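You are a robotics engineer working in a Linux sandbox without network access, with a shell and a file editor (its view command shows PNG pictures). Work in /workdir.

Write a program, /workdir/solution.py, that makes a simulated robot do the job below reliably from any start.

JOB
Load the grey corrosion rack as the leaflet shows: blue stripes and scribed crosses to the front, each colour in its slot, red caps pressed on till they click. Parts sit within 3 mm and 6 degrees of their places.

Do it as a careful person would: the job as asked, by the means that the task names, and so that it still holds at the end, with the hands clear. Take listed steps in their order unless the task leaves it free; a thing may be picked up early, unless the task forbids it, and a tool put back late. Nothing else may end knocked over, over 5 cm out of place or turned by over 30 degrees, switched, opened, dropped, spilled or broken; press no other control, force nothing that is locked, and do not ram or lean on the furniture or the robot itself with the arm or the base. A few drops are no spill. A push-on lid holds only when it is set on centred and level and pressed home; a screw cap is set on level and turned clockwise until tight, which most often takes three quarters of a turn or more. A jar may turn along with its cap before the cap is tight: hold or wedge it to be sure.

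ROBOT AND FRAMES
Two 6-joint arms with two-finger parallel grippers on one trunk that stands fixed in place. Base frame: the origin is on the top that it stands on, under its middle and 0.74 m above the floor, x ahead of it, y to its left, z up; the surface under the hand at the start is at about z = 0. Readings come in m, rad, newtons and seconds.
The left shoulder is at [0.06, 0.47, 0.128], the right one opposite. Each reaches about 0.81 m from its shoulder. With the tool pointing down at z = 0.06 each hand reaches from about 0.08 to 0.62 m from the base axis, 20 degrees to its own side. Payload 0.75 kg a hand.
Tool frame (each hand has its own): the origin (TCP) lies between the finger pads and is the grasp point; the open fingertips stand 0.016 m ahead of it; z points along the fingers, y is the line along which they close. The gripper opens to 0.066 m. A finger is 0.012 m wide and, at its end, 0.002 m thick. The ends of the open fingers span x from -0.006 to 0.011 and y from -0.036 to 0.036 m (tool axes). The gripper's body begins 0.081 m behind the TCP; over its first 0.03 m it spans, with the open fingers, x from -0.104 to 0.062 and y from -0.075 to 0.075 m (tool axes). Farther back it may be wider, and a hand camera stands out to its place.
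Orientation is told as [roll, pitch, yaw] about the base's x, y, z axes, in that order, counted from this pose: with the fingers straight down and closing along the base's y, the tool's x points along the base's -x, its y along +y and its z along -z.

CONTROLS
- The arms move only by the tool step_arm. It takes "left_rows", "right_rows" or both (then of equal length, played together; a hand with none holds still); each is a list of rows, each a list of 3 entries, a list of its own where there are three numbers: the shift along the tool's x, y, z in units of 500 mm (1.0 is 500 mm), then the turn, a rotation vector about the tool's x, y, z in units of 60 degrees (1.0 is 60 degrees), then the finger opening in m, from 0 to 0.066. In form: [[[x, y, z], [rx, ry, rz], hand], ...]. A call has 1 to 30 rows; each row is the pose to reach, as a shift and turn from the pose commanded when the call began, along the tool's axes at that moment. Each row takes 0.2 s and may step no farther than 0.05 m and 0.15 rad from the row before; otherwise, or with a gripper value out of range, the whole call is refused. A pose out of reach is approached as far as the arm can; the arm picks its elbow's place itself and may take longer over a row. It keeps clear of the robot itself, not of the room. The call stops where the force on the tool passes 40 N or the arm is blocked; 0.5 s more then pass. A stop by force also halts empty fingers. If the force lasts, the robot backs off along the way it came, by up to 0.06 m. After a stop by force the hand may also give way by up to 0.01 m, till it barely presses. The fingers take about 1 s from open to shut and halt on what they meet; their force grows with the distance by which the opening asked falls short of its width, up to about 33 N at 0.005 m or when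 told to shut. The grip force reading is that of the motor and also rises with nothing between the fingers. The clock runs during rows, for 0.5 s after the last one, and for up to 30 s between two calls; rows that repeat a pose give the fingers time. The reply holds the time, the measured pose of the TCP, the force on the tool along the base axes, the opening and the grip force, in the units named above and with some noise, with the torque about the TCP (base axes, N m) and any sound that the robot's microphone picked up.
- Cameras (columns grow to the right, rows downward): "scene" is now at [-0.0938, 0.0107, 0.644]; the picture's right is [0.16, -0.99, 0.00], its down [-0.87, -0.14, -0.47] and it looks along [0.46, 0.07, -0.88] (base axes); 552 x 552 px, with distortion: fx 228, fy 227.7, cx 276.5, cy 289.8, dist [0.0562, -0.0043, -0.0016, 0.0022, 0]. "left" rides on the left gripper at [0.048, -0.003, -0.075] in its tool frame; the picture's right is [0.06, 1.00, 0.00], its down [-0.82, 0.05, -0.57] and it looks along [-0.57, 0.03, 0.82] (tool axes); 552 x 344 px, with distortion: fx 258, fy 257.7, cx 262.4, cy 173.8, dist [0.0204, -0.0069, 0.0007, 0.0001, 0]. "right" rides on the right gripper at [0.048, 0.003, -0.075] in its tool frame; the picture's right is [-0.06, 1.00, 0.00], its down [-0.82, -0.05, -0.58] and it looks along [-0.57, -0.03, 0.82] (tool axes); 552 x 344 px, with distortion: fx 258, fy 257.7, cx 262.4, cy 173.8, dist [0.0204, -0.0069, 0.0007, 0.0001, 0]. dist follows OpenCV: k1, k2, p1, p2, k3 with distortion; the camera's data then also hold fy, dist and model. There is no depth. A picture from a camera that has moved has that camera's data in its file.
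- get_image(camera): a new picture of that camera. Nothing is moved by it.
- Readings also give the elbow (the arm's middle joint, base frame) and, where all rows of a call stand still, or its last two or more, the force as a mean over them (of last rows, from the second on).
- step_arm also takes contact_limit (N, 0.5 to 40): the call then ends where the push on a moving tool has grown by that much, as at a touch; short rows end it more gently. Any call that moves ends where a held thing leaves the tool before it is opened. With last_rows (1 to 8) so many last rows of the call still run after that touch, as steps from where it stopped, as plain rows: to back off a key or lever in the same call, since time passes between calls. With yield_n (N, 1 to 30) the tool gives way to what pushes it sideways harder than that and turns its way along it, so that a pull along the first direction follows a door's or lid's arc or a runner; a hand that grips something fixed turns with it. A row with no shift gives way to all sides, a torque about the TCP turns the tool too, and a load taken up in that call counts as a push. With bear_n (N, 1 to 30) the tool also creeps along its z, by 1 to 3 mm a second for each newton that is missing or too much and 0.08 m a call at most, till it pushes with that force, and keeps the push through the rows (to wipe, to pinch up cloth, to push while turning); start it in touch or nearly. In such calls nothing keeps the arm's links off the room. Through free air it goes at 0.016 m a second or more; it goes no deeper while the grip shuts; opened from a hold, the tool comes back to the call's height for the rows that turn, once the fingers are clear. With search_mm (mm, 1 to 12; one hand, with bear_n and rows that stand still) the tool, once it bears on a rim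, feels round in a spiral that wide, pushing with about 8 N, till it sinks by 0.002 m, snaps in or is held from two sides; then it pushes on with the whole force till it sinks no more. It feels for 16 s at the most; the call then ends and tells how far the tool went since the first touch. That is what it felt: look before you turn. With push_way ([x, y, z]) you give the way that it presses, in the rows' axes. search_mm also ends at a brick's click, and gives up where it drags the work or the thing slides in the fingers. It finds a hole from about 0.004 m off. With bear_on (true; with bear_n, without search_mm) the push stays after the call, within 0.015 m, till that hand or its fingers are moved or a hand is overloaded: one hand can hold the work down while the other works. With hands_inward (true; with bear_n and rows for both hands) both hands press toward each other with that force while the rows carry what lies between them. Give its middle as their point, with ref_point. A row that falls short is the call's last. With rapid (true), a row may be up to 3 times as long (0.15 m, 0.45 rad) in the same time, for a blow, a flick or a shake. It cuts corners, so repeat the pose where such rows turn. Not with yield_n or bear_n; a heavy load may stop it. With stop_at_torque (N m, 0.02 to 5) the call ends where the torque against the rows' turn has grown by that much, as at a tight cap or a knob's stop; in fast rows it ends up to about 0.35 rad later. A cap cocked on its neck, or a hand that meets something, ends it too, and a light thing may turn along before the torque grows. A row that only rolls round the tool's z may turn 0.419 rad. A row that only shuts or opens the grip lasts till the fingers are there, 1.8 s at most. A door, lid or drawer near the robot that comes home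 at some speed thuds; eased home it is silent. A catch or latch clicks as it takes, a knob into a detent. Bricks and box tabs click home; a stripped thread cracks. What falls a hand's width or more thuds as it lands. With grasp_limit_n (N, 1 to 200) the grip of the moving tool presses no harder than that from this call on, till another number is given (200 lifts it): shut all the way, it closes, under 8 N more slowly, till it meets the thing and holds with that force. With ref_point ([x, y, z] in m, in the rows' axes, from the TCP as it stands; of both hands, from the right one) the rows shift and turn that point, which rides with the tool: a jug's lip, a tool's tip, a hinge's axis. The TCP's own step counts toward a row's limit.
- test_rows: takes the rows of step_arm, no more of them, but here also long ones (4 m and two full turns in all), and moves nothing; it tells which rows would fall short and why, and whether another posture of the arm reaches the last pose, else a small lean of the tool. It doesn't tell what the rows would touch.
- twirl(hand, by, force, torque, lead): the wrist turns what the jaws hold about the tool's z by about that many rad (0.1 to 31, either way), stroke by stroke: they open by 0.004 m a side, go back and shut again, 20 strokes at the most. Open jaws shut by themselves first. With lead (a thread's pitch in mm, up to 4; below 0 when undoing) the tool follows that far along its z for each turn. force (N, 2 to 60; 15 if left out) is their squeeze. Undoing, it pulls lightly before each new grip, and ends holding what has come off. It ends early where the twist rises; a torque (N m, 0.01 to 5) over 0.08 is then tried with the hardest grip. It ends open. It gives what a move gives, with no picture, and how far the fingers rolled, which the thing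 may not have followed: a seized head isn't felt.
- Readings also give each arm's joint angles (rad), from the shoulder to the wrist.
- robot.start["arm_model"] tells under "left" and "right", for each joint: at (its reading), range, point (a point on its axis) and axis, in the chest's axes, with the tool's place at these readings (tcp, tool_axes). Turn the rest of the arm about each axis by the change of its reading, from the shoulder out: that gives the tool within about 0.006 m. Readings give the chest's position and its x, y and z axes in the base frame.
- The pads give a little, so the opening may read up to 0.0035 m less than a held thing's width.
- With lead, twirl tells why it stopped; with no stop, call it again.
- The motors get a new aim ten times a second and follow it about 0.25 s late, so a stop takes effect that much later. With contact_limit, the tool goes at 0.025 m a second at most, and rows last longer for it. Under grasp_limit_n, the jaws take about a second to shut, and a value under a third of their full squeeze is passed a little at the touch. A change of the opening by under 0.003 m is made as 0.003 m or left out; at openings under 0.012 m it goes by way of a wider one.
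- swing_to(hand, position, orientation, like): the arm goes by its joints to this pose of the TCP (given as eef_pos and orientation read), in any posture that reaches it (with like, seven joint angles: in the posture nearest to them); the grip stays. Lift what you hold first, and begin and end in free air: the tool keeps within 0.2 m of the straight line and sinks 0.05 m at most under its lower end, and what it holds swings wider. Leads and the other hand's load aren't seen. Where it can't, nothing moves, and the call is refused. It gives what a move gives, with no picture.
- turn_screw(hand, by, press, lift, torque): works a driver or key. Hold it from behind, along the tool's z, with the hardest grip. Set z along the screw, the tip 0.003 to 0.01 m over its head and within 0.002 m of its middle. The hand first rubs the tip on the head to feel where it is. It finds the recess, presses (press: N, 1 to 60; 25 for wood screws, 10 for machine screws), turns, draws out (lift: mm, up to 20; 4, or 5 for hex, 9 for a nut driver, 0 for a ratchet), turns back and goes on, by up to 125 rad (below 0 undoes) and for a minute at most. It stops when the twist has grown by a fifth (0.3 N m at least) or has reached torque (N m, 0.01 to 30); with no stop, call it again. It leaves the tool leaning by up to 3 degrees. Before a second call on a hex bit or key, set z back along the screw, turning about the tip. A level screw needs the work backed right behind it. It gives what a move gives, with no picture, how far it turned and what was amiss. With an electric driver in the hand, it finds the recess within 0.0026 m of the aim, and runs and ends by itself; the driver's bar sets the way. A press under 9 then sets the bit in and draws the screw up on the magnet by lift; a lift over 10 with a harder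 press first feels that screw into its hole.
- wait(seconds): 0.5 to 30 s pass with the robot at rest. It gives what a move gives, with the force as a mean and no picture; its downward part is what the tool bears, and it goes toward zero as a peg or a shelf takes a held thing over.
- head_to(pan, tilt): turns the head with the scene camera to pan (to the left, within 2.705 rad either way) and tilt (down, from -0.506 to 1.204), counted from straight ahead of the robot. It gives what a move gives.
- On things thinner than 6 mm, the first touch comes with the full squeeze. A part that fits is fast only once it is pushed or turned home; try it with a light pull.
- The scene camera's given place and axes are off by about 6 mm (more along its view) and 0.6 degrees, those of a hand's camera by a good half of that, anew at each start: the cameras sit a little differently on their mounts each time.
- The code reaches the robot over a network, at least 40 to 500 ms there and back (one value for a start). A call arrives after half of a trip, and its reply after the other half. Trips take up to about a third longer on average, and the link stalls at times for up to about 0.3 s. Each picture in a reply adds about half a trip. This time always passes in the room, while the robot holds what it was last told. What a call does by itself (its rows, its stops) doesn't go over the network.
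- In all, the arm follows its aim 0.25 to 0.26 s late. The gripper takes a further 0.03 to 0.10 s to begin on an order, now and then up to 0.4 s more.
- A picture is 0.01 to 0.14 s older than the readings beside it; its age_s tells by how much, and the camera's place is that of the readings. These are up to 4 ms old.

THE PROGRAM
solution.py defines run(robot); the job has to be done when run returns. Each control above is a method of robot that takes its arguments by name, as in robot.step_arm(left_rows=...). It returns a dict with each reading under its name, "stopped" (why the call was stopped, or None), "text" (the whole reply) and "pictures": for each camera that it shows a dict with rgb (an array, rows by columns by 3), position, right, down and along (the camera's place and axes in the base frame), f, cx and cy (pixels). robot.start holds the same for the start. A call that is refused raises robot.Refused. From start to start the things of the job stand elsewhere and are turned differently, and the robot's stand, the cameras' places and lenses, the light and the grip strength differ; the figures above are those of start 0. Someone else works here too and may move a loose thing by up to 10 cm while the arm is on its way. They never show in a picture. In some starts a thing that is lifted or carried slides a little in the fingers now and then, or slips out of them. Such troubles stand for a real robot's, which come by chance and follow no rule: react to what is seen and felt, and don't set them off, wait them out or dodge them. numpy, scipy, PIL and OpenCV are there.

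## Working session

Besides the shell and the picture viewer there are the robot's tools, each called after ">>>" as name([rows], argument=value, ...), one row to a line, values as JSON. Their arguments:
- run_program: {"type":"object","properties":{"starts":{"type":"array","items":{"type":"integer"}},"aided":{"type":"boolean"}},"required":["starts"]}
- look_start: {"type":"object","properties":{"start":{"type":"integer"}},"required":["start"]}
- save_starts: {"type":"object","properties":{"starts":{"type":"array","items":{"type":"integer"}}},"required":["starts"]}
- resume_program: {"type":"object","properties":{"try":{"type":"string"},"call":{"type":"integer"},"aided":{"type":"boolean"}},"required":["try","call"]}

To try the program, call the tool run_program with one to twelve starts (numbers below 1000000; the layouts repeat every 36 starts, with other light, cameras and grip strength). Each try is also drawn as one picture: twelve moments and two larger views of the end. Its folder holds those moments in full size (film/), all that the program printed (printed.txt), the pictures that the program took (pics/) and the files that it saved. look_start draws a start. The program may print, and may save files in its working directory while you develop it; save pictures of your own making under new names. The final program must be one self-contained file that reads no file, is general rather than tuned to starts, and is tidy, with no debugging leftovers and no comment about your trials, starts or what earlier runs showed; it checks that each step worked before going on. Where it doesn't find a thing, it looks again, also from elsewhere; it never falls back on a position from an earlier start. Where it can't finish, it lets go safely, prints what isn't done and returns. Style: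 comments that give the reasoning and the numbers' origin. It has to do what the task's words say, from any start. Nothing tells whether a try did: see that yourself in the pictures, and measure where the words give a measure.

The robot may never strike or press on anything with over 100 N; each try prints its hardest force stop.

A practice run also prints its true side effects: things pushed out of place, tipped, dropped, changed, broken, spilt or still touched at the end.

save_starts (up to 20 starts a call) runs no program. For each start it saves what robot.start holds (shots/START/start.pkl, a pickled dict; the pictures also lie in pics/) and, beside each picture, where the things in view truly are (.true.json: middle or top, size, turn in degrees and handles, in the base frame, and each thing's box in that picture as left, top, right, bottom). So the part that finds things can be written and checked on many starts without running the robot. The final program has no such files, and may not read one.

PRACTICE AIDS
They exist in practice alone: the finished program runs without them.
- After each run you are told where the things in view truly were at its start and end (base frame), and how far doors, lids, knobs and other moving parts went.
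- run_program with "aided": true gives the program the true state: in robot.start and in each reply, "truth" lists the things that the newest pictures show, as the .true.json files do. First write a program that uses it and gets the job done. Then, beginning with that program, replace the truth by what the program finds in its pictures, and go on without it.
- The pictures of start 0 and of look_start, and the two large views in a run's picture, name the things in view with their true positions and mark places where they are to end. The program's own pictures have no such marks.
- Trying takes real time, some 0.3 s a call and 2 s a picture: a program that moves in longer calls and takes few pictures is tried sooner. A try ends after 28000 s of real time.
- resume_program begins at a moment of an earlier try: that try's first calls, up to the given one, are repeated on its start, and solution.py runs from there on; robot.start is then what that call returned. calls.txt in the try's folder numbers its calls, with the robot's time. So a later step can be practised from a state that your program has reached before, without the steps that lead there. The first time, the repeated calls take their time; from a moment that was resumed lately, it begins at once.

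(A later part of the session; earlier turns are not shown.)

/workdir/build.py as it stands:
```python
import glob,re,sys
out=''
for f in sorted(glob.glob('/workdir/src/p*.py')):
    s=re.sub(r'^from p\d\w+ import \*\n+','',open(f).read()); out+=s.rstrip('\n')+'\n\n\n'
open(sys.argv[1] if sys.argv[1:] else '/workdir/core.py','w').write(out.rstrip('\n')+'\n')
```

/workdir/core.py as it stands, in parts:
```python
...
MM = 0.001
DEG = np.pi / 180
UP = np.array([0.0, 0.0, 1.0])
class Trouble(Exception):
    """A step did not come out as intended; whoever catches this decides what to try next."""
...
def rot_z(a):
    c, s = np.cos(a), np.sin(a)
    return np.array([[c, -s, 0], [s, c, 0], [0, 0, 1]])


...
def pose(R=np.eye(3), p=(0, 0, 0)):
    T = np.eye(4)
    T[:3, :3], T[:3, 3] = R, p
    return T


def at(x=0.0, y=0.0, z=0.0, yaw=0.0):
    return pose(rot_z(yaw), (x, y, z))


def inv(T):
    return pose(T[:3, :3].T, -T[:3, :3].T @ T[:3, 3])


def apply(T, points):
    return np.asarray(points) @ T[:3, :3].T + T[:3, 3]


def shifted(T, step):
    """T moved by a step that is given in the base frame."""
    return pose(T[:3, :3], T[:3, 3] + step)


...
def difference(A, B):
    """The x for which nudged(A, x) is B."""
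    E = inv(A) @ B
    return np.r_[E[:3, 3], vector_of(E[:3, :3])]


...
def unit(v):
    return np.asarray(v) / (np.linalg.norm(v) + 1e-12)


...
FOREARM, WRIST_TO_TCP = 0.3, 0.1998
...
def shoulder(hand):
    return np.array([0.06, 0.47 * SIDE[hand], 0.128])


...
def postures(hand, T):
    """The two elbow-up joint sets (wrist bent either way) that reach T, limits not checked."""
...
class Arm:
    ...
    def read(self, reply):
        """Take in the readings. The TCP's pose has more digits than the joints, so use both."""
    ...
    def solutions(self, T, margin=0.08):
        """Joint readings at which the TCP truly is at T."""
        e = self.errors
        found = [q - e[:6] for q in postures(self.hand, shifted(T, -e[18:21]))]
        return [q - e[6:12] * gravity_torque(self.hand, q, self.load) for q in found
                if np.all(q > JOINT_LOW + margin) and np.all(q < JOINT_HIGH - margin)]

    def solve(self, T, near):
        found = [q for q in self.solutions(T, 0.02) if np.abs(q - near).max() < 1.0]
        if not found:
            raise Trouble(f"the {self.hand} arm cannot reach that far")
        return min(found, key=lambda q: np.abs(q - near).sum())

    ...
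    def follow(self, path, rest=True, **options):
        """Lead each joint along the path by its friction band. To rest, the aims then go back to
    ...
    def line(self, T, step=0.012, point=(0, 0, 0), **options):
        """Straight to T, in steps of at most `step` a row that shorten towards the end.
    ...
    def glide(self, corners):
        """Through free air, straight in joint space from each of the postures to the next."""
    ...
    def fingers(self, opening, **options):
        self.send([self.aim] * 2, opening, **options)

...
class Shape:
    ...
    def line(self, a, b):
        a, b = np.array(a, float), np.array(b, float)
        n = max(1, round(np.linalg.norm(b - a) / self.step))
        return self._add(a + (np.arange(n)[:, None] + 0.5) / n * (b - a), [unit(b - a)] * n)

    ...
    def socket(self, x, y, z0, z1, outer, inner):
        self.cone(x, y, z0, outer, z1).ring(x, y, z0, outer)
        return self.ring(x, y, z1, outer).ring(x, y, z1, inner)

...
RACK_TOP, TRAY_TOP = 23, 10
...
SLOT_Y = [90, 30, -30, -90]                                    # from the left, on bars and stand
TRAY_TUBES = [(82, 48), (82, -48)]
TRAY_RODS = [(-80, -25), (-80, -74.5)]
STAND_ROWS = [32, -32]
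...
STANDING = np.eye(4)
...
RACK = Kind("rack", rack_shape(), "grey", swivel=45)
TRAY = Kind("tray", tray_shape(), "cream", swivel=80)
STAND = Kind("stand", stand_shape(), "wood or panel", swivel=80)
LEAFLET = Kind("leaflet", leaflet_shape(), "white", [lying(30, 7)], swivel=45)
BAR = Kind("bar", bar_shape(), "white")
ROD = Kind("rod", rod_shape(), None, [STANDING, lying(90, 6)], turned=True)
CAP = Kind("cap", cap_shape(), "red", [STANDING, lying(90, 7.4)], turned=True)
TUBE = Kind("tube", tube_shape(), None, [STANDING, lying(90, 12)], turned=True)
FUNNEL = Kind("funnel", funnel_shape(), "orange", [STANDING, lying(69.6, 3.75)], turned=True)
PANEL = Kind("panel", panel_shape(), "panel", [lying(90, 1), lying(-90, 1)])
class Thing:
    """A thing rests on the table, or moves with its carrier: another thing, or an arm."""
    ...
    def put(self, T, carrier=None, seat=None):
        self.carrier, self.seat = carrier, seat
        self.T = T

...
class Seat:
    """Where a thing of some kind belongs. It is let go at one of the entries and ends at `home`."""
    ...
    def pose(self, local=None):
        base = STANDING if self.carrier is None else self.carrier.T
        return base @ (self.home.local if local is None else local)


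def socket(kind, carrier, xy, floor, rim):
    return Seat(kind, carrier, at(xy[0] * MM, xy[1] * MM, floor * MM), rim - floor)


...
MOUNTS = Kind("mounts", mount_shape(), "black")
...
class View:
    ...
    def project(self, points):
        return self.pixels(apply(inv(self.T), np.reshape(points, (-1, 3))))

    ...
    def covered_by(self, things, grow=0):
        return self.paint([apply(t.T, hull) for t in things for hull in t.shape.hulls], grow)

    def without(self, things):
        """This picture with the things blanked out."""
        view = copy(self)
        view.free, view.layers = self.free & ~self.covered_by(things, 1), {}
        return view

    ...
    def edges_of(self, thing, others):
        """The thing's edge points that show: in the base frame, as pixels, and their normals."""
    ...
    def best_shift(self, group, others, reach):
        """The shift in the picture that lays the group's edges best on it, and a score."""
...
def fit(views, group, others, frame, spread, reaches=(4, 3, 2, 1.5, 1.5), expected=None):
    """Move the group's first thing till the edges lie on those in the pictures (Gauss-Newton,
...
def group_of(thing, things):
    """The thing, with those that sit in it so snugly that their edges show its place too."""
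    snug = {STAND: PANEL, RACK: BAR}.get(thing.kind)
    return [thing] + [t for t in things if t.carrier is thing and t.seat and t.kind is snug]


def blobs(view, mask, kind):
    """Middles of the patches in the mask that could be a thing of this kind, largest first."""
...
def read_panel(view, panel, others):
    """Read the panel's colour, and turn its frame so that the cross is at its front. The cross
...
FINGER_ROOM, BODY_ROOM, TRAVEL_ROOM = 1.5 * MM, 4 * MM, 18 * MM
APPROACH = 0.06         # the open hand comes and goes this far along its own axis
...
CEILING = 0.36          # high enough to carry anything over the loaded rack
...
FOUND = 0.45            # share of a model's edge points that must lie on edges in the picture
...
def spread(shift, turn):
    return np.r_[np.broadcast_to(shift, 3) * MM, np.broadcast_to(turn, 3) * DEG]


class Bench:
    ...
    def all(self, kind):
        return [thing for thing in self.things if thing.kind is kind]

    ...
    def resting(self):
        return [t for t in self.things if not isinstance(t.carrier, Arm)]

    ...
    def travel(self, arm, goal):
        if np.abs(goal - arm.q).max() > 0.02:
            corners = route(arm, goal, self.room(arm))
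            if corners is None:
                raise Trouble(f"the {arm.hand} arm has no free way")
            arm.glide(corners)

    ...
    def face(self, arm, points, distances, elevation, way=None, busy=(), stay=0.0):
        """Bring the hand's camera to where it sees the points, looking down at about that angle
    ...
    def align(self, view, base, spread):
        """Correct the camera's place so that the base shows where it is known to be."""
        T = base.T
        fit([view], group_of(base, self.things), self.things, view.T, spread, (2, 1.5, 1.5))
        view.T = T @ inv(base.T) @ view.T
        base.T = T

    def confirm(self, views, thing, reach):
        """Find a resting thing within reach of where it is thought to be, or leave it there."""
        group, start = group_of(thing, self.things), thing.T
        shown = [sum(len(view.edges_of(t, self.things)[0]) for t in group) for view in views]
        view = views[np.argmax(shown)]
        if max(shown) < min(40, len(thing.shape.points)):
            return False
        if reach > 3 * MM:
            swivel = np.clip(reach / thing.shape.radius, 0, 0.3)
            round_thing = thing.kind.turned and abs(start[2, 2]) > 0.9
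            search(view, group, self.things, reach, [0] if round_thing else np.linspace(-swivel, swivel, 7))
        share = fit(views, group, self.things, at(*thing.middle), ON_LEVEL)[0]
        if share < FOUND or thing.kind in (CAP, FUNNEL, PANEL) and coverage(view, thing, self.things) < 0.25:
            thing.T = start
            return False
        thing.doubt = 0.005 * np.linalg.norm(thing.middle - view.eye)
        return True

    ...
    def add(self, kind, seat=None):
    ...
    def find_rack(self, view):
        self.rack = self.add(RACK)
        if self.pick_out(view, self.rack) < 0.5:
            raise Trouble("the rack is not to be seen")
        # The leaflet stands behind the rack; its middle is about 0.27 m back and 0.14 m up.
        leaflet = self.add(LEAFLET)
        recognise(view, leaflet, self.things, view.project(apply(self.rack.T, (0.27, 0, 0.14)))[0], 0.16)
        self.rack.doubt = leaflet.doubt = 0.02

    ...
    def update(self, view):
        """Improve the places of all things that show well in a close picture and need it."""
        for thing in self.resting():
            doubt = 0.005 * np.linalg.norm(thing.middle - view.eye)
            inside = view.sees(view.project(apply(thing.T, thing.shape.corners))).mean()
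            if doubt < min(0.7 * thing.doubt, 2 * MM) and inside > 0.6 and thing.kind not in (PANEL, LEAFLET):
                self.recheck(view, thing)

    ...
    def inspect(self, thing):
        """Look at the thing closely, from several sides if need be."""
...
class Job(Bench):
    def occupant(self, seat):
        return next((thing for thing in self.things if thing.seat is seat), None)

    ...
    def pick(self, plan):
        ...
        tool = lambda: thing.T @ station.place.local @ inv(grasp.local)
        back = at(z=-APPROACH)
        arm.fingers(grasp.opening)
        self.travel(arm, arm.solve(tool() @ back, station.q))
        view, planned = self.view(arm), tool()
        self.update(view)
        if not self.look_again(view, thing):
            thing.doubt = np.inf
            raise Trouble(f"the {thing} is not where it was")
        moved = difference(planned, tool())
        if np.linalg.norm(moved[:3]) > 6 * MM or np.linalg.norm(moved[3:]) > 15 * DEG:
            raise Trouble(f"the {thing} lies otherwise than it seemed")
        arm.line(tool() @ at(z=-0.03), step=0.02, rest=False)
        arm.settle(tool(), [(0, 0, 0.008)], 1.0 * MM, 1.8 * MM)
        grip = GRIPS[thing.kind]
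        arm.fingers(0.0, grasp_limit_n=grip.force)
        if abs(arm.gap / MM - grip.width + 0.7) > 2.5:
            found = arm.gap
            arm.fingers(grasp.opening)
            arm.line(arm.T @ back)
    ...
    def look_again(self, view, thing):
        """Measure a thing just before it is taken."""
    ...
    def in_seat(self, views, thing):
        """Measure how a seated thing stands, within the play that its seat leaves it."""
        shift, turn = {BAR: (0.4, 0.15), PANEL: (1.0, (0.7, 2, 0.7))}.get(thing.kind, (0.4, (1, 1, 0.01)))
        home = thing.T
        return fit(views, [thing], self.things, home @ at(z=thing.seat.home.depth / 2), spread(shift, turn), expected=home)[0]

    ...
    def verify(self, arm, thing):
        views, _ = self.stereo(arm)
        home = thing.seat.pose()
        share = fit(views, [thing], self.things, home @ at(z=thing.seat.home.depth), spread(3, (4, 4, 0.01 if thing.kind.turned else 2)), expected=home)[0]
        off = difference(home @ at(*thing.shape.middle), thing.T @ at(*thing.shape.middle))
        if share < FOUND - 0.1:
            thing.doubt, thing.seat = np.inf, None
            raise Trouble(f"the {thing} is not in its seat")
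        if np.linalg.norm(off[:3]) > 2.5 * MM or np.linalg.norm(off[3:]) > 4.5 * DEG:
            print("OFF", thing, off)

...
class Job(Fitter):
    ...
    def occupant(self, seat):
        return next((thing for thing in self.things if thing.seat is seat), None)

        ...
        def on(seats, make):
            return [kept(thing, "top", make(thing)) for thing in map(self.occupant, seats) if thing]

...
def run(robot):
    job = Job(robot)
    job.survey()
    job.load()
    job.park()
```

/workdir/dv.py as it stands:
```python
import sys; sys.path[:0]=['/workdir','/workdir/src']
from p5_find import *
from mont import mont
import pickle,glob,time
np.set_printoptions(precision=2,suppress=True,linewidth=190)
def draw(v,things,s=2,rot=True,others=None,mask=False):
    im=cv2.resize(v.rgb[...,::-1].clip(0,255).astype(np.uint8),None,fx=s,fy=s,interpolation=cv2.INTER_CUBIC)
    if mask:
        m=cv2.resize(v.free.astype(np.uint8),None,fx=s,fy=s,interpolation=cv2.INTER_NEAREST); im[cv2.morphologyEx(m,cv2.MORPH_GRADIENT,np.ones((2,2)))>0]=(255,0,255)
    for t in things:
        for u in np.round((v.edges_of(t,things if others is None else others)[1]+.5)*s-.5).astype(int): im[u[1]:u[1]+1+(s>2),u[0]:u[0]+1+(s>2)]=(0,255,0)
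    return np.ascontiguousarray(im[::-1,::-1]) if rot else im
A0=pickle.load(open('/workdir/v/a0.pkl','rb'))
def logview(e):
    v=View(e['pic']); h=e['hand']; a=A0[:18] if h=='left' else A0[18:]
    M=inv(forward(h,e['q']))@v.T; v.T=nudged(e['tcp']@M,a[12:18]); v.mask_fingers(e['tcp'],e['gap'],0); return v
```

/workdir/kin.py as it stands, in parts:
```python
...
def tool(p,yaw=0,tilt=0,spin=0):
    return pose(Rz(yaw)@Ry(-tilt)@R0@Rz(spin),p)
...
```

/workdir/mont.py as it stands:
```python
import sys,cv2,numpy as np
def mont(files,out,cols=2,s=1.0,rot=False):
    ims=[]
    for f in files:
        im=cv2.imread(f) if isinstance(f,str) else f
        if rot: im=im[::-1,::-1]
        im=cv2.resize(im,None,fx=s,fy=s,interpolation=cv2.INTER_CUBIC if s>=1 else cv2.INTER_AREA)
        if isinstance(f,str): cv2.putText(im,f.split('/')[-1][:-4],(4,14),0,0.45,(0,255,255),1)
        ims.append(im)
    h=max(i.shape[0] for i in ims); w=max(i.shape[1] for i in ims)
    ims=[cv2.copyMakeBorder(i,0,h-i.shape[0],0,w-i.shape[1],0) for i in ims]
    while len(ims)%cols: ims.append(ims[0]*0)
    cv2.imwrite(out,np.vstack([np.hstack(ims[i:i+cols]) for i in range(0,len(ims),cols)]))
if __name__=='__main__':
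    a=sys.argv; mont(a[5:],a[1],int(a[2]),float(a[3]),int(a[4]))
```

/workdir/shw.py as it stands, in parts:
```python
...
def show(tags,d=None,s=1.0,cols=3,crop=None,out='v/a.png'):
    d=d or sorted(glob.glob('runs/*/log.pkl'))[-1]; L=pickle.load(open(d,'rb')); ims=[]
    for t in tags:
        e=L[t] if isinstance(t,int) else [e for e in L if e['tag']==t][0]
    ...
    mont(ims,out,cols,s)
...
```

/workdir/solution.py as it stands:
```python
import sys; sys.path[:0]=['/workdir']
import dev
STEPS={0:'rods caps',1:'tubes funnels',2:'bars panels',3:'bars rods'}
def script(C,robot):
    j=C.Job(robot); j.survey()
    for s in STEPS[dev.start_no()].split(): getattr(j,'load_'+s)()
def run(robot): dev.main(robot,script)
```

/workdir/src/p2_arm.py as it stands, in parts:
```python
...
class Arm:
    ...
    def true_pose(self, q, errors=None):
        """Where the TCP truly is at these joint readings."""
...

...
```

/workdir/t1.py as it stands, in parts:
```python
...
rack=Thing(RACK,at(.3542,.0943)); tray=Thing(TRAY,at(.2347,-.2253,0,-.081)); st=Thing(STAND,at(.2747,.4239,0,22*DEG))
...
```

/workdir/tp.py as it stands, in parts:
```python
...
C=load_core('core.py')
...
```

```bash
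cd /workdir && ls -t /tmp/bash_jobs.$UID/ | head -3; d=$(ls -td /tmp/bash_jobs.$UID/* | sed -n 2p); ls -la $d; grep -c "def grips" src/p2_arm.py; grep -c "def unexplained" src/p4_vision.py
```

```text
ca4f84a64aab
total 304
drwxr-xr-x  9 agent agent   4096 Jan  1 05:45 .
drwxr-xr-x 22 root  root    4096 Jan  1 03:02 ..
drwxr-xr-x  2 agent agent   4096 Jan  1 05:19 __pycache__
-rw-r--r--  1 agent agent    258 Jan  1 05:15 build.py
-rw-r--r--  1 agent agent   2200 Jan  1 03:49 bundle.py
-rw-r--r--  1 agent agent   1780 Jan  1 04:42 col.py
-rw-r--r--  1 agent agent 100510 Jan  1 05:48 core.py
-rw-r--r--  1 agent agent    252 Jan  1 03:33 crop.py
-rw-r--r--  1 agent agent   7969 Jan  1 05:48 dev.py
-rw-r--r--  1 agent agent   1010 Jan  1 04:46 dv.py
-rw-r--r--  1 agent agent    941 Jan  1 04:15 dynplot.py
-rw-r--r--  1 agent agent    723 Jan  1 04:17 dynplot2.py
-rw-r--r--  1 agent agent    510 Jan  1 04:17 dynplot3.py
-rw-r--r--  1 agent agent    359 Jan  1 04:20 e1.py
-rw-r--r--  1 agent agent   3672 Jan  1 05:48 e2.py
-rw-r--r--  1 agent agent    391 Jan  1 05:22 ed.py
-rw-r--r--  1 agent agent   2052 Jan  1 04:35 ex.py
-rw-r--r--  1 agent agent    683 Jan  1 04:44 fit10.py
-rw-r--r--  1 agent agent    604 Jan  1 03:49 fit2.py
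-rw-r--r--  1 agent agent    877 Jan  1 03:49 fit3.py
-rw-r--r--  1 agent agent   2251 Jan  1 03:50 fit4.py
-rw-r--r--  1 agent agent   1570 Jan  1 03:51 fit5.py
-rw-r--r--  1 agent agent   1082 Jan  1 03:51 fit6.py
-rw-r--r--  1 agent agent   2227 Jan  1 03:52 fit7.py
-rw-r--r--  1 agent agent   1166 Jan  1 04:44 fit8.py
-rw-r--r--  1 agent agent   1283 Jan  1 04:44 fit9.py
-rw-r--r--  1 agent agent   1442 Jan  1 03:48 fitrack.py
-rw-r--r--  1 agent agent   3788 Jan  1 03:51 gb.py
-rw-r--r--  1 agent agent    977 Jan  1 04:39 grip.py
-rw-r--r--  1 agent agent   2758 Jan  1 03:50 kin.py
-rw-r--r--  1 agent agent    745 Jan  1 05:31 lf.py
-rw-r--r--  1 agent agent   2453 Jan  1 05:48 mklay.py
-rw-r--r--  1 agent agent    777 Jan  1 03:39 mont.py
drwxr-xr-x  2 agent agent   4096 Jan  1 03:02 pics
-rw-r--r--  1 agent agent    730 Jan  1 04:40 q1.py
drwxr-xr-x 33 agent agent   4096 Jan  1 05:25 runs
drwxr-xr-x 42 agent agent   4096 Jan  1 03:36 shots
-rw-r--r--  1 agent agent    588 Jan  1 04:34 shw.py
-rw-r--r--  1 agent agent    277 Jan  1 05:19 solution.py
drwxr-xr-x  3 agent agent   4096 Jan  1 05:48 src
drwxr-xr-x  3 agent agent   4096 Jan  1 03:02 start0
-rw-r--r--  1 agent agent    799 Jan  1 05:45 sv.py
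-rw-r--r--  1 agent agent    527 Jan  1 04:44 t1.py
-rw-r--r--  1 agent agent   1315 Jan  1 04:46 t2.py
-rw-r--r--  1 agent agent    888 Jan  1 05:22 tc.py
-rw-r--r--  1 agent agent   2515 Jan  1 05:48 tp.py
drwxr-xr-x  4 agent agent   4096 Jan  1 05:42 v
-rw-r--r--  1 agent agent   6773 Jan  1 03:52 vis.py
1
0
```

```bash
cd /workdir && mkdir -p old && mv bundle.py col.py dv.py dynplot*.py e1.py ex.py fit*.py gb.py grip.py kin.py q1.py t1.py t2.py vis.py old/ && cat > pa.py <<'E'
"""Patch from stdin. Blocks: '@@ N' (or file name), old text, '====', new text. Old text may hold one line '...' (skips to the rest).
'@@ N append' adds at the end. A block that fails is kept in v/failed.txt; the others are applied."""
import sys,re,glob,subprocess
bad=''
for blk in re.split(r'^@@ ',sys.stdin.read(),flags=re.M)[1:]:
    head,body=blk.split('\n',1); n=head.split()[0]
    f=glob.glob(f'/workdir/src/p{n}_*.py')[0] if n.isdigit() else n; s=open(f).read()
    try:
        if 'append' in head: s+=body
        else:
            old,new=re.split(r'^====\n',body,flags=re.M)
            if '\n...\n' in old:
                a,b=old.split('\n...\n'); b=b.rstrip('\n'); assert s.count(a)==1,('start',s.count(a)); i=s.index(a); j=s.index(b,i+len(a)) if b else len(s)
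                s=s[:i]+new+s[j:]      # up to, not including, the end text
            else:
                old,new=old[:-1],new[:-1]; assert s.count(old)==1,s.count(old); s=s.replace(old,new)
        open(f,'w').write(s)
    except Exception as e: print('FAILED',head,repr(e),body[:70]); bad+='@@ '+blk
open('/workdir/v/failed.txt','w').write(bad)
subprocess.run('cd /workdir && python build.py && python -m py_compile core.py && git add -A . && git commit -qm wip',shell=True)
E
printf 'runs\nshots\nv\nold\n__pycache__\npics\nstart0\n' > .gitignore; git init -q . 2>&1; git config user.email a@b; git config user.name me
python pa.py <<'E'
@@ 4
    def match(self, uv
====
    def unexplained(self, things):
        """Mask of the sharp edges that none of the things accounts for."""
        flat = [t for t in things if t.kind in (RACK, TRAY)]
        known = self.covered_by([t for t in things + self.limbs if t not in flat], 3).astype(np.uint8)
        for thing in flat:
            for spot in self.edges_of(thing, things)[1]:
                cv2.circle(known, tuple(spot.astype(int).tolist()), 5, 1, -1)
        sharp = (np.sqrt((self.dx ** 2 + self.dy ** 2).mean(-1)) > 5) & (known == 0)
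        return cv2.morphologyEx(sharp.astype(np.uint8), cv2.MORPH_CLOSE, np.ones((5, 5))) > 0

    def match(self, uv
@@ 5
def recognise(view
====
def plausibility(view, thing, others):
    """Less than 1 if little of the thing shows, or if it would be stuck in another."""
    edges = len(thing.shape.edges(apply(inv(thing.T), view.eye))[0])
    skin = apply(thing.T, thing.kind.skin)
    stuck = any(other.shape.distance(apply(inv(other.T), skin)).min() < -4 * MM - other.doubt / 2
                for other in others if other.carrier is not thing)
    return min(1, len(view.edges_of(thing, others)[0]) / (0.3 * edges)) * (0.4 if stuck else 1)


def recognise(view
@@ 5
            score += view.best_shift(group, others, 1)[0]
====
            score = (score + view.best_shift(group, others, 1)[0]) * plausibility(view, thing, others)
@@ 5
def discover(view
...
def sample(view
====
def discover(view, thing, things, tries=3):
    """Look for the thing at the largest patches of its colour, with all that could be taken for it
    blanked out. Returns a score, pose and carrier for each patch, the best first."""
    alike = {CAP: (FUNNEL, PANEL), BAR: (TRAY,), PANEL: (CAP, FUNNEL, STAND)}.get(thing.kind, ())
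    others = [t for t in things if t is not thing and t.carrier is not thing]
    known = [t for t in others if t.kind in (thing.kind, LEAFLET, *alike)]
    if thing.colour:
        mask = view.colours["bright" if thing.kind is BAR else thing.colour] > (0.3 if thing.kind is CAP else 0.5)
    else:
        mask = view.unexplained(others)
    mask &= ~view.covered_by(known + [Thing(MOUNTS, STANDING)], 2)
    view, results = view.without(known), []
    for uv in blobs(view, mask, thing.kind)[:tries]:
        score = recognise(view, thing, things, uv, max(0.6 * thing.shape.radius, 0.012))
        results.append((score, thing.T, thing.carrier))
    return sorted(results, key=lambda result: -result[0])


@@ 3
        self.seats = []             # those that it offers to other things
====
        self.failures = []          # arms and grasps with which a move of it went wrong
@@ 6
[6, 10], [0, 10, 20, 30, 40], [9, 4]),
====
[6, 10], [0, 10, 20, 30, 40, 48], [9, 4]),
@@ 6
        if grasp.cost >= limit:
            break
        ends
====
        if grasp.cost >= limit:
            break
        grasp = grasp._replace(cost=grasp.cost + sum(
            2.0 for a, local in thing.failures if a is arm and np.allclose(local, grasp.local, atol=0.05)))
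        ends
@@ 6
def route(arm, goal, room):
====
def escapes(arm, room):
    """Short straight moves that give a hand in a tight place more room, as postures."""
    now = room.spare(arm, arm.q, arm.gap, TRAVEL_ROOM, arm.held)
    for way in (-arm.T[:3, 2], unit(UP - arm.T[:3, 2]), UP, unit(shoulder(arm.hand) + UP * 0.3 - arm.T[:3, 3])):
        path = [arm.q]
        for distance in (0.01, 0.02, 0.035, 0.05, 0.07):
            path += [q for q in arm.solutions(shifted(arm.T, way * distance), 0.03)
                     if np.abs(q - path[-1]).max() < 0.5][:1]
        spare = [room.spare(arm, q, arm.gap, TRAVEL_ROOM, arm.held) for q in path[1:]]
        if len(spare) == 5 and min(spare) > min(now, 0) - 1 * MM and spare[-1] > now:
            yield path[1:]


def route(arm, goal, room):
@@ 7
        self.floor = 0.12       # till the parts have been found, keep above the tallest
====
        self.lost = []          # things that are not where they were thought to be
        self.missing = []       # and those that could not be found again
        self.floor = TALLEST    # while some thing's place is unknown, the hands keep above this
@@ 7
# Expected size of the errors
====
TALLEST = 0.12          # a tube in the tray
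# Expected size of the errors
@@ 7
    def travel(self
...
    def park(self
====
    def travel(self, arm, goal):
        if np.abs(goal - arm.q).max() < 0.02:
            return
        room = self.room(arm)
        corners = route(arm, goal, room)
        if corners is None:
            arm.follow(next(escapes(arm, room), [arm.q]), rest=False)
            corners = route(arm, goal, room)
        if corners is None:
            raise Trouble(f"the {arm.hand} arm has no free way")
        arm.glide(corners)

@@ 7
or leave it there."""
====
or leave it there.
        Returns whether it was found, or None if too little of it would show."""
@@ 7
len(thing.shape.points)):
            return False
====
len(thing.shape.points) / 2):
            return None
@@ 7
    def pick_out(self
...
    def survey(self
====
    def pick_out(self, view, thing):
        """Find the thing in a scene picture; if it does not show clearly, it counts as lost."""
        score, T, carrier = (discover(view, thing, self.things) or [(0, STANDING, None)])[0]
        thing.put(T, carrier)
        if score < SURE:
            self.lose(thing)
        return score

    def find_rack(self, view):
        self.rack = self.add(RACK)
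        if self.pick_out(view, self.rack) < SURE:
            raise Trouble("the rack is not to be seen")
        # The leaflet stands behind the rack; its middle is about 0.27 m back and 0.14 m up.
        leaflet = self.add(LEAFLET)
        recognise(view, leaflet, self.things, view.project(apply(self.rack.T, (0.27, 0, 0.14)))[0], 0.16)
        self.rack.doubt = leaflet.doubt = 0.02

    def find_parts(self, view):
        self.tray = self.add(TRAY)
        for kind, spots, rim in ((ROD, TRAY_RODS, 27.4), (TUBE, TRAY_TUBES, 24.6)):
            for xy in spots:
                self.add(kind, socket(kind, self.tray, xy, TRAY_TOP, rim))
        scores = [self.pick_out(view, self.tray)]
        self.stand = self.add(STAND)
        for xy in product(STAND_ROWS, SLOT_Y):
            self.add(PANEL, socket(PANEL, self.stand, xy, 13, 30))
        scores.append(self.pick_out(view, self.stand))
        for kind in (BAR, BAR, FUNNEL, FUNNEL, CAP, CAP):
            scores.append(self.pick_out(view, self.add(kind)))
        return scores

@@ 7
SCENE_DOUBT = 8
====
SURE = 0.65             # score of recognise(): true finds reach 0.8 to 2, chance ones about 0.4
SCENE_DOUBT = 8
@@ 7
        self.find_parts(view)
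        self.floor = 0.0
====
        self.find_parts(view)
        self.floor = 0.0
        if self.lost:
            self.relocate()
@@ 7
        if thing.kind is CAP and not thing.seat:
====
        if not thing.seat and (thing.kind is CAP or len(thing.kind.rests) > 1 and thing.doubt > SCENE_DOUBT):
@@ 7
view.project(thing.middle)[0], reach) < 0.6:
====
view.project(thing.middle)[0], reach) < SURE:
@@ 7
        if thing.kind is STAND:
            panels = [t
...
    def nearest_arm
====
        panels = [t for t in group_of(thing, self.things) if t.kind is PANEL]
        for panel in panels:
            panel.doubt = thing.doubt
        if not all([read_panel(view, p, self.things) for p in panels if p.colour == "panel" or not p.seat]):
            thing.doubt = 3 * MM
            return False
        return True

@@ 7 append

    # ---- things that were moved or dropped ---------------------------------------------------

    def lose(self, thing):
        if thing not in self.lost:
            self.lost.append(thing)

    def stayed(self, view, thing):
        """Does the scene picture allow that the thing is still in its place?"""
        T, doubt = thing.T, thing.doubt
        found = self.confirm([view], thing, 0)
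        near = np.abs(apply(T, thing.shape.corners) - apply(thing.T, thing.shape.corners)).max() < SCENE_DOUBT
        thing.T, thing.doubt = T, doubt
        return found is None or found and near

    def relocate(self):
        """Look over the whole bench, then closely at each place where a lost thing may be."""
        self.floor = TALLEST
        self.park()
        view = self.view()
        for thing in self.resting():
            if not thing.seat and thing.kind is not LEAFLET and not self.stayed(view, thing):
                self.lose(thing)
        # Large things first: what stands on one has gone along with it.
        for thing in sorted(self.lost, key=lambda t: -t.shape.radius):
            dropped = thing not in self.things
            self.things += [thing] * dropped
            if not self.track_down(view, thing, dropped):
                self.things = [t for t in self.things if thing not in (t, t.carrier)]
                self.missing.append(thing)
            self.lost.remove(thing)
        self.floor = 0.0

    def track_down(self, scene, thing, dropped):
        if not dropped and self.stayed(scene, thing) and self.inspect(thing):
            return True
        middle = thing.middle
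        guesses = discover(scene, thing, self.things, 5)
        if thing.kind in (RACK, TRAY, STAND):
            score = recognise(scene, thing, self.things, scene.project(middle)[0], 0.12)
            guesses.append((score, thing.T, None))
        if self.try_guesses(thing, guesses):
            return True
        for step in [(0, 0), (0.1, 0), (-0.1, 0), (0, 0.13), (0, -0.13), (-0.1, 0.13), (-0.1, -0.13)]:
            spot = np.r_[middle[:2] + step, 0.03]
            arm = self.nearest_arm(spot)
            if self.face(arm, spot[None], (0.26, 0.32), 65):
                if self.try_guesses(thing, discover(self.view(arm), thing, self.things, 5)):
                    return True
        return False

    def try_guesses(self, thing, guesses):
        for score, T, carrier in sorted(guesses, key=lambda guess: -guess[0])[:3]:
            thing.put(T, carrier)
            thing.doubt = 1.5 * SCENE_DOUBT
            if score > 0.7 * SURE and self.inspect(thing):
                return True
        return False
@@ 8
# The job
...
def feet(thing)
====
# Handling one part
# ----------------------------------------------------------------------------------------------

@@ 8
class Job(Bench):
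...
    # ---- taking
====
def exceeds(x, shift, turn):
    """Is this difference of poses more than so many mm or degrees?"""
    return np.linalg.norm(x[:3]) > shift * MM or np.linalg.norm(x[3:]) > turn * DEG


class Fitter(Bench):

@@ 8
        back = at(z=-APPROACH)
...
        arm.line(tool() @ at(z=-0.03)
====
        back, planned = at(z=-APPROACH), tool()
        arm.fingers(grasp.opening)
        self.travel(arm, arm.solve(tool() @ back, station.q))
        view = self.view(arm)
        self.update(view)
        if not self.look_again(view, thing):
            self.lose(thing.carrier if thing.seat in self.sources else thing)
            raise Trouble(f"the {thing} is not where it was")
        if exceeds(difference(planned, tool()), 6, 15):
            raise Trouble(f"the {thing} lies otherwise than it seemed")
@@ 8
        if abs(arm.gap / MM - grip.width + 0.7) > 2.5:
====
        if not arm.grips(grip.width * MM):
@@ 8
            raise Trouble(f"the fingers closed
====
            self.lose(thing)
            raise Trouble(f"the fingers closed
@@ 8
            if not self.confirm([view], thing.carrier if thing.carrier.kind is STAND else self.rack, 6 * MM):
                return False
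====
            self.confirm([view], self.stand if thing.carrier is self.stand else self.rack, 6 * MM)
@@ 8
    def stereo(self, arm):
...
        return views, views[0].T @ inv(own)
====
    def stereo(self, arm, seat):
        """Pictures from the working hand and the watching one, both tied to what the seat is on."""
        views, base = [self.view(arm), self.view(self.other(arm))], seat.carrier
        while base and base.carrier:
            base = base.carrier
        if base is None:
            return views, STANDING
        if not (self.confirm(views, base, 0) or self.confirm(views, base, 0.03)):
            self.lose(base)
            raise Trouble(f"the {base} is not where it was")
        own = views[0].T
        for view in views:
            self.align(view, base, spread(0.7, 0.15))
@@ 8
        views, correction = self.stereo(arm)
====
        views, correction = self.stereo(arm, seat)
@@ 8
[(0, 0)] + list(product((0, 5, 10, -5), (0, 8, -8, 18, -18)))[1:]:
====
product((0, 5, 10, -5), (0, 8, -8, 18, -18)):
@@ 8
        thing = arm.held
        def goal(
====
        thing = arm.held

        def goal(
@@ 8
        def height():
====

        def height():
@@ 8
        tolerance = {FUNNEL: 1.2, CAP: 0.5}.get(thing.kind, 0.7) * MM
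====

        planned = goal(0)
        tolerance = {FUNNEL: 1.2, CAP: 0.5}.get(thing.kind, 0.7) * MM if place.depth else 2 * MM
@@ 8
            middle = feet(thing).mean(0)
====
            if exceeds(difference(planned, goal(0)), 8, 7):
                raise Trouble(f"the {thing} has slid in the fingers")
            middle = feet(thing).mean(0)
@@ 8
                    if np.hypot(*off[:2]) < 2.5 * MM and
====
                    if not place.depth or np.hypot(*off[:2]) < 2.5 * MM and
@@ 8
    def let_go(self, arm, seat):
====
    def let_go(self, arm, seat, place):
@@ 8
        thing.put(seat.pose(), seat.carrier, seat)
        thing.doubt = 0.5 * MM
====
        if place.depth:
            thing.put(seat.pose(), seat.carrier, seat)
        else:
            thing.put(seat.pose(place.local), seat.carrier)
        thing.doubt = 0.5 * MM if place.depth else 3 * MM
@@ 8
        self.let_go(arm, seat)
...
    # ---- pressing
====
        self.let_go(arm, seat, place)
        thing.clicked = arm.clicked
        if place.depth:
            self.verify(self.stereo(arm, seat)[0], thing)

    def verify(self, views, thing):
        """See that a thing sits in its seat. One that is stuck askew gets a seat of its own there,
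        from which it can be taken again."""
        seat, home = thing.seat, thing.seat.pose()
        share = fit(views, [thing], self.things, home @ at(z=seat.home.depth), spread(3, (4, 4, 0.01 if thing.kind.turned else 2)), expected=home)[0]
        off = difference(home @ at(*thing.shape.middle), thing.T @ at(*thing.shape.middle))
        if share < FOUND - 0.1:
            thing.T = home
            self.lose(thing)
            raise Trouble(f"the {thing} is not in its seat")
        if exceeds(off, 2.8, 5):
            thing.seat = Seat(thing.kind, thing.carrier, thing.local, seat.home.depth / MM)
            raise Trouble(f"the {thing} is not home in its seat")

@@ 8
        views, _ = self.stereo(arm)
        self.in_seat(views, cap.carrier)
====
        self.in_seat(self.stereo(arm, cap.seat)[0], cap.carrier)
@@ 8
            if arm.clicked:
====
            cap.clicked = arm.clicked
            if cap.clicked:
@@ 8

    # ---- deciding
...

====
@@ 9
thing.doubt, arm.held, arm.load = np.inf, None, 0.0
====
arm.held, arm.load = None, 0.0
E
tail -5 src/p8_job.py; (python mklay.py $(seq 0 17) > v/tp0.txt 2>&1 &) ; python mklay.py $(seq 18 35) > v/tp1.txt 2>&1; sleep 15; cat v/tp0.txt v/tp1.txt | sed 's/8 2 2 2//g; s/lost tray/tray/g; s/ off//g'
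```

```text
bash: line 209: git: command not found
        arm.send(list(np.linspace(arm.aim, rest, 4)[1:]))
        arm.line(shifted(arm.T, UP * HOVER), rest=False)
        cap.clicked = arm.clicked
        if not cap.clicked:
            raise Trouble("the cap did not click")
0  tray 21 stand 14 | 1 10 2 2 3 tray 14 stand 0 | 2  tray 8 stand 5 | 3  tray 14 stand 18 | 4  tray 18 stand 13 | 5  tray 11 stand 7 | 6  tray 8 stand 7 | 7  tray 10 stand 7 | 8  tray 9 stand 20 | 9  tray 10 stand 11 | 10  tray 3 stand 13 | 11  tray 8 stand 9 | 12  tray 8 stand 11 | 13  lost funnel tray 7 stand 5 | 14  tray 8 stand 4 | 15  lost bar funnel tray 15 stand 6 | 16  lost funnel tray 15 stand 12 | 17  lost funnel tray 8 stand 11 | 18  lost funnel tray 5 stand 16 | 19  lost funnel tray 17 stand 17 | 20  tray 3 stand 3 | 21  tray 8 stand 8 | 22  lost funnel tray 14 stand 10 | 23  tray 11 stand 5 | 24  tray 8 stand 7 | 25  tray 10 stand 9 | 26  tray 8 stand 9 | 27 8 2 2 1 lost funnel tray 8 stand 3 | 28  lost bar funnel tray 13 stand 9 | 29  lost bar tray 10 stand 10 | 30  tray 4 stand 8 | lying {'name': 'fog funnel', 'centre': [0.459, -0.319, 0.016], 'size': [0.054, 0.054, 0.072], 'yaw': -44.0, 'tilt': 70, 'foot_top_z': [-0.032, 0.064]} [array([0., 0., 1.]), array([0.3, 0.9, 0.3])]
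31  tray 20 stand 14 | 32  tray 6 stand 3 | 33  lost bar tray 6 stand 6 | 34  tray 3 stand 6 | 35  tray 15 stand 9 | bash: git: command not found
bash: git: command not found
```

```bash
cd /workdir && rm .gitignore && sed -i 's/ && git add -A . && git commit -qm wip/ \&\& mkdir -p v\/bak \&\& cp core.py v\/bak\/$(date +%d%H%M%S).py/' pa.py
(timeout 560 python tp.py $(seq 0 17) > v/tp0.txt 2>&1 &) ; timeout 560 python tp.py $(seq 18 35) > v/tp1.txt 2>&1; sleep 5; cat v/tp0.txt v/tp1.txt | cut -c1-300
```

```text
0 rR2 rR1 cR4 cR3 tL2 tR0 fL1 fR1 bL3 bL1 pL2 pL0 pL1 pL2 pL0 pL0 pL1 pL0 cpu 18
1 rR1 rR0 cR3 cR7 tR2 tR0 fR2 fR0 bL3 bL1 pL3 pL1 pR1 pL2 pL1 pL0 pL0 pL0 cpu 78
2 rR0 rR0 cR2 cR1 tR1 tR0 fR1 fR1 [funnel: the right arm has no free way] fR2 fR4* [bar: the right arm has no free way] fR6* fR8* fR10* cpu 13
3 rR0 rR0 cR7 cR7 tR1 tR0 fR1 fR0 bL2 bR3 bL2 pL3 pR2 pL3 pR1 pL2 pR1 pL2 pL1 pL0 cpu 214
4 rR0 rR0 cR2 cR1 tR1 tR0 fR1 fR0 bL2 bR3 bL2 pL1 pR2 pL3 pR1 pL2 pR2 pL2 pL1 pL0 cpu 26
5 rR2 rR1 cL2 cR7 tL2 tR0 fR1 fL1 fR1 bL3 bL1 pL2 pL0 pL1 pL2 pL0 pL0 pL0 pL0 cpu 86
6 rR1 rR0 cR3 cR6 tR2 tR0 fL2 fR0 bL3 bL1 pL3 pL1 pL1 pL2 pL1 pL0 pL0 pL0 cpu 45
18 rR1 rR0 cR3 cR6 tR2 tR0 fR2 fR0 bL3 bL1 pL3 pL1 pL1 pL2 pL1 pL0 pL0 pL0 cpu 39
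19 rR0 rR0 cR7 cR7 tR1 tR0 fL0 fR0 bL1 bR3 bL2 pL2 pR3 pL2 pL1 pL2 pL3 pL1 pL0 pL0 cpu 194
20 rR0 rR0 cR7 cR7 tR1 tR0 fR1 fR0 bL2 bR3 bL2 pL1 pR2 pL3 pR0 pL2 pR1 pL1 pL1 pL0 cpu 236
```

```bash
cd /workdir && python pa.py <<'E'
@@ 9
    def relays(self, thing, later):
...
    def choose(
====
    def relays(self, thing, later, loose=True):
        """Places where the thing can wait for another grasp or the other hand."""
        yield from (seat for seat in later + self.sources if seat.kind is thing.kind and not self.occupant(seat))
        spots = self.spots(thing) if loose else []
        yield from spots[:60:4] + spots[60::max(len(spots) // 25, 1)]

@@ 9
            for relay in self.relays(thing, later) if limit > EASY else ():
====
            for relay in self.relays(thing, later, limit > AWKWARD) if limit > EASY else ():
@@ 9
# A plan's cost is 0 to 4 if it is comfortable. One that costs more than EASY is compared with
# going by way of a relay, whose second move counts as DETOUR.
EASY, HARDEST, DETOUR = 5.0, 18.0, 3.0
====
# A comfortable plan costs 0 to 4. A dearer one is compared with going by way of another seat, an
# awkward one also with setting the part down in between; the second move counts as a detour.
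EASY, AWKWARD, HARDEST, DETOUR = 5.0, 10.0, 18.0, 3.0
E
python tp.py 2 -v 2>&1 | sed -n 7,14p | cut -c1-400
```

```text
right funnel [ 283. -539.    0.] -> [380.  56.  85.] cost 0.8 (g0.6 pick 0.2 put 0.0) slant 30 cam low open 66 depth 38 q [-0.7 -0.4  2.6  0.7  0.8 -1.7] [ 1.   0.6  1.   0.   1.  -0. ]
right funnel [ 563. -315.    0.] -> [ 378. -168.   85.] cost 0.6 (g0.1 pick 0.4 put 0.0) slant 15 cam low open 66 depth 38 q [ 0.2  0.8  0.9  0.2  1.6 -2.1] [ 0.8  0.1  1.7  0.   1.1 -0. ]
  NOWAY [ 0.2  0.8  0.9  0.2  1.7 -2.1] [ 561.  -313.    91.8] [(92, 8), (117, 0), (142, -8), (167, -4), (192, 2), (217, 20), (242, 30), (267, 30), (292, 30)]
  NOWAY [ 0.8  0.1  1.5  0.   1.3 -0. ] [ 380.7 -165.9  214.7] [(215, 21), (240, 30), (265, 30), (290, 30), (315, 30), (340, 30), (365, 30)]
right funnel [ 563. -315.   22.] -> [ 378. -168.   85.] cost 2.0 (g2.0 pick 0.0 put 0.0) slant 15 cam low open 66 depth 38 q 0 [ 0.8  0.1  1.7  0.   1.1 -0. ]
  NOWAY [ 0.2  0.8  0.9  0.2  1.7 -2.1] [ 561.  -313.    91.8] [(92, 8), (117, 0), (142, -8), (167, -4), (192, 2), (217, 20), (242, 30), (267, 30), (292, 30)]
  NOWAY [ 0.8  0.1  1.5  0.   1.3 -0. ] [ 380.7 -165.9  214.7] [(215, 21), (240, 30), (265, 30), (290, 30), (315, 30), (340, 30), (365, 30)]
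right funnel [ 563. -315.   22.] -> [320. -80.  23.] cost 4.0 (g4.0 pick 0.0 put 0.0) slant 15 cam low open 66 depth 0 q 0 [ 1.   0.3  1.7 -0.1  0.9  0.3]
```

```bash
cd /workdir && python pa.py <<'E'
@@ 6
def ladder(arm, q):
...
def escapes(
====
def step_up(arm, q, drift=(0, 0, 0)):
    """The posture one rung above q, drawn in where the arm would be stretched, or None."""
    T = shifted(arm.true_pose(q), UP * 0.025 + drift)
    wrist = apply(T, (0, 0, -WRIST_TO_TCP)) - shoulder(arm.hand)
    beyond = np.hypot(*wrist[:2]) - np.sqrt(max(0.592 ** 2 - wrist[2] ** 2, 0))
    T = shifted(T, -np.clip(beyond, 0, 0.03) * unit(wrist * (1, 1, 0)))
    return next((n for n in arm.solutions(T, 0.03) if np.abs(n - q).max() < 0.5 and abs(n[4]) > 0.12), None)


def ladder(arm, q, room=None):
    """Postures that lead up from q, edging away from what is in the way. They may start in a
    tight place, but do not make it tighter."""
    spare = lambda n: room.spare(arm, n, arm.gap, TRAVEL_ROOM, arm.held) if room else TRAVEL_ROOM
    rungs, spares = [q], [spare(q)]
    while arm.true_pose(rungs[-1])[2, 3] < CEILING:
        options = []
        for drift in [np.zeros(3)] + [rot_z(a * DEG)[:, 0] * 0.02 for a in range(0, 360, 45)]:
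            n = step_up(arm, rungs[-1], drift)
            if n is not None:
                options.append((min(spare(n), spare((n + rungs[-1]) / 2) + 4 * MM) - 0.1 * np.linalg.norm(drift), n))
                if not drift.any() and options[0][0] >= min(TRAVEL_ROOM - 1e-6, spares[-1] - 0.5 * MM):
                    break
        if not options or max(o[0] for o in options) < min(spares[0], 2 * MM) - 3 * MM:
            break
        rungs.append(max(options, key=lambda option: option[0])[1])
        spares.append(spare(rungs[-1]))
    return rungs


def crossing(arm, start, goal, room):
    """Postures that lead up from the start, across as low as is free, and down to the goal. An
    empty hand crosses above the loose parts if it can, in case one of them has been moved."""
    ladders = [ladder(arm, q, room) for q in (start, goal)]
    above = copy(room)
    for above.floor in [room.floor] if arm.held else [max(room.floor, 0.07), room.floor]:
        ends = [[rungs[:k + 1] for k, q in enumerate(rungs) if above.free(arm, q)] for rungs in ladders]
        for up, down in sorted(product(*ends), key=lambda pair: len(pair[0]) + len(pair[1])):
            if above.allows(arm, up[-1], down[-1]):
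                return up[1:] + down[::-1]
    return None


@@ 6
    def allows(self, arm, a, b):
...
    def hidden(
====
    def free(self, arm, q):
        return self.spare(arm, q, arm.gap, TRAVEL_ROOM, arm.held) > TRAVEL_ROOM - 1e-6

    def allows(self, arm, a, b):
        """Is the straight way in joint space free? It is tried about every 4 cm."""
        count = int(np.abs(b - a) @ (0.6, 0.6, 0.45, 0.2, 0.25, 0.15) / 0.04) + 3
        return all(self.free(arm, q) for q in np.linspace(a, b, count)[1:-1])

@@ solution.py
STEPS=
...
def run(
====
def script(C,robot): C.run(robot)
E
(timeout 560 python tp.py $(seq 2 17) > v/tp0.txt 2>&1 &) ; timeout 560 python tp.py $(seq 19 35) > v/tp1.txt 2>&1; sleep 5; cat v/tp0.txt v/tp1.txt | cut -c1-300
```

```text
2 rR0 rR0 cR2 cR1 tR1 tR0 fR1 fR1 bL1 bR3 bL1 pL3 pL1 pL1 pL2 pL1 pL0 pL0 pL0 cpu 20
3 rR0 rR0 cR7 cR7 tR1 tR0 fR1 fR0 bL2 bR3 bL2 pL3 pR2 pL3 pR1 pL2 pR1 pL2 pL1 pL0 cpu 33
4 rR0 rR0 cR2 cR1 tR1 tR0 fR1 fR0 bL2 bR3 bL2 pL1 pR2 pL3 pR1 pL2 pR2 pL2 pL1 pL0 cpu 22
5 rR2 rR1 cL2 cR7 tL2 tR0 fR1 fL1 fR1 bL3 bL1 pL2 pL0 pL1 pL2 pL0 pL0 pL0 pL0 cpu 19
6 rR1 rR0 cR3 cR6 tR2 tR0 fL2 fR0 bL3 bL1 pL3 pL1 pL1 pL2 pL1 pL0 pL0 pL0 cpu 17
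7 rR0 rR0 cR2 cR7 tR1 tR0 fR1 fR0 bL2 bR3 bL6* bL2 pL1 pR2 pL4 pR3 pL2 pR4 pL2 pL1 pL0 cpu 46
8 rR2 rR1 cR6 cR7 tR0 tL1 tR0 fR1 fL1 fR1 bL3 bL2 pL2 pL0 pL1 pL2 pL0 pL0 pL0 pL0 cpu 18
19 rR0 rR0 cR7 cR7 tR1 tR0 fL0 fR0 bL1 bR3 bL2 pL2 pR3 pL2 pL1 pL2 pL3 pL1 pL0 pL0 cpu 22
20 rR0 rR0 cR7 cR7 tR1 tR0 fR1 fR0 bL2 bR3 bL2 pL1 pR2 pL3 pR0 pL2 pR1 pL1 pL1 pL0 cpu 36
21 rR0 rR0 cR6 cR7 tR1 tR0 fR1 fR0 bL2 bR3 bL2 pL1 pR2 pL3 pR1 pL2 pR2 pL2 pL1 pL0 cpu 31
22 rR0 rR0 cR7 [cap: no hand can bring a cap to its seat] tR1 tR0 fR1 fR0 bL2 bR2 bL2 pL1 pR2 pL3 pR1 pL2 pR2 pL2 pL1 pL0 cpu 326
```

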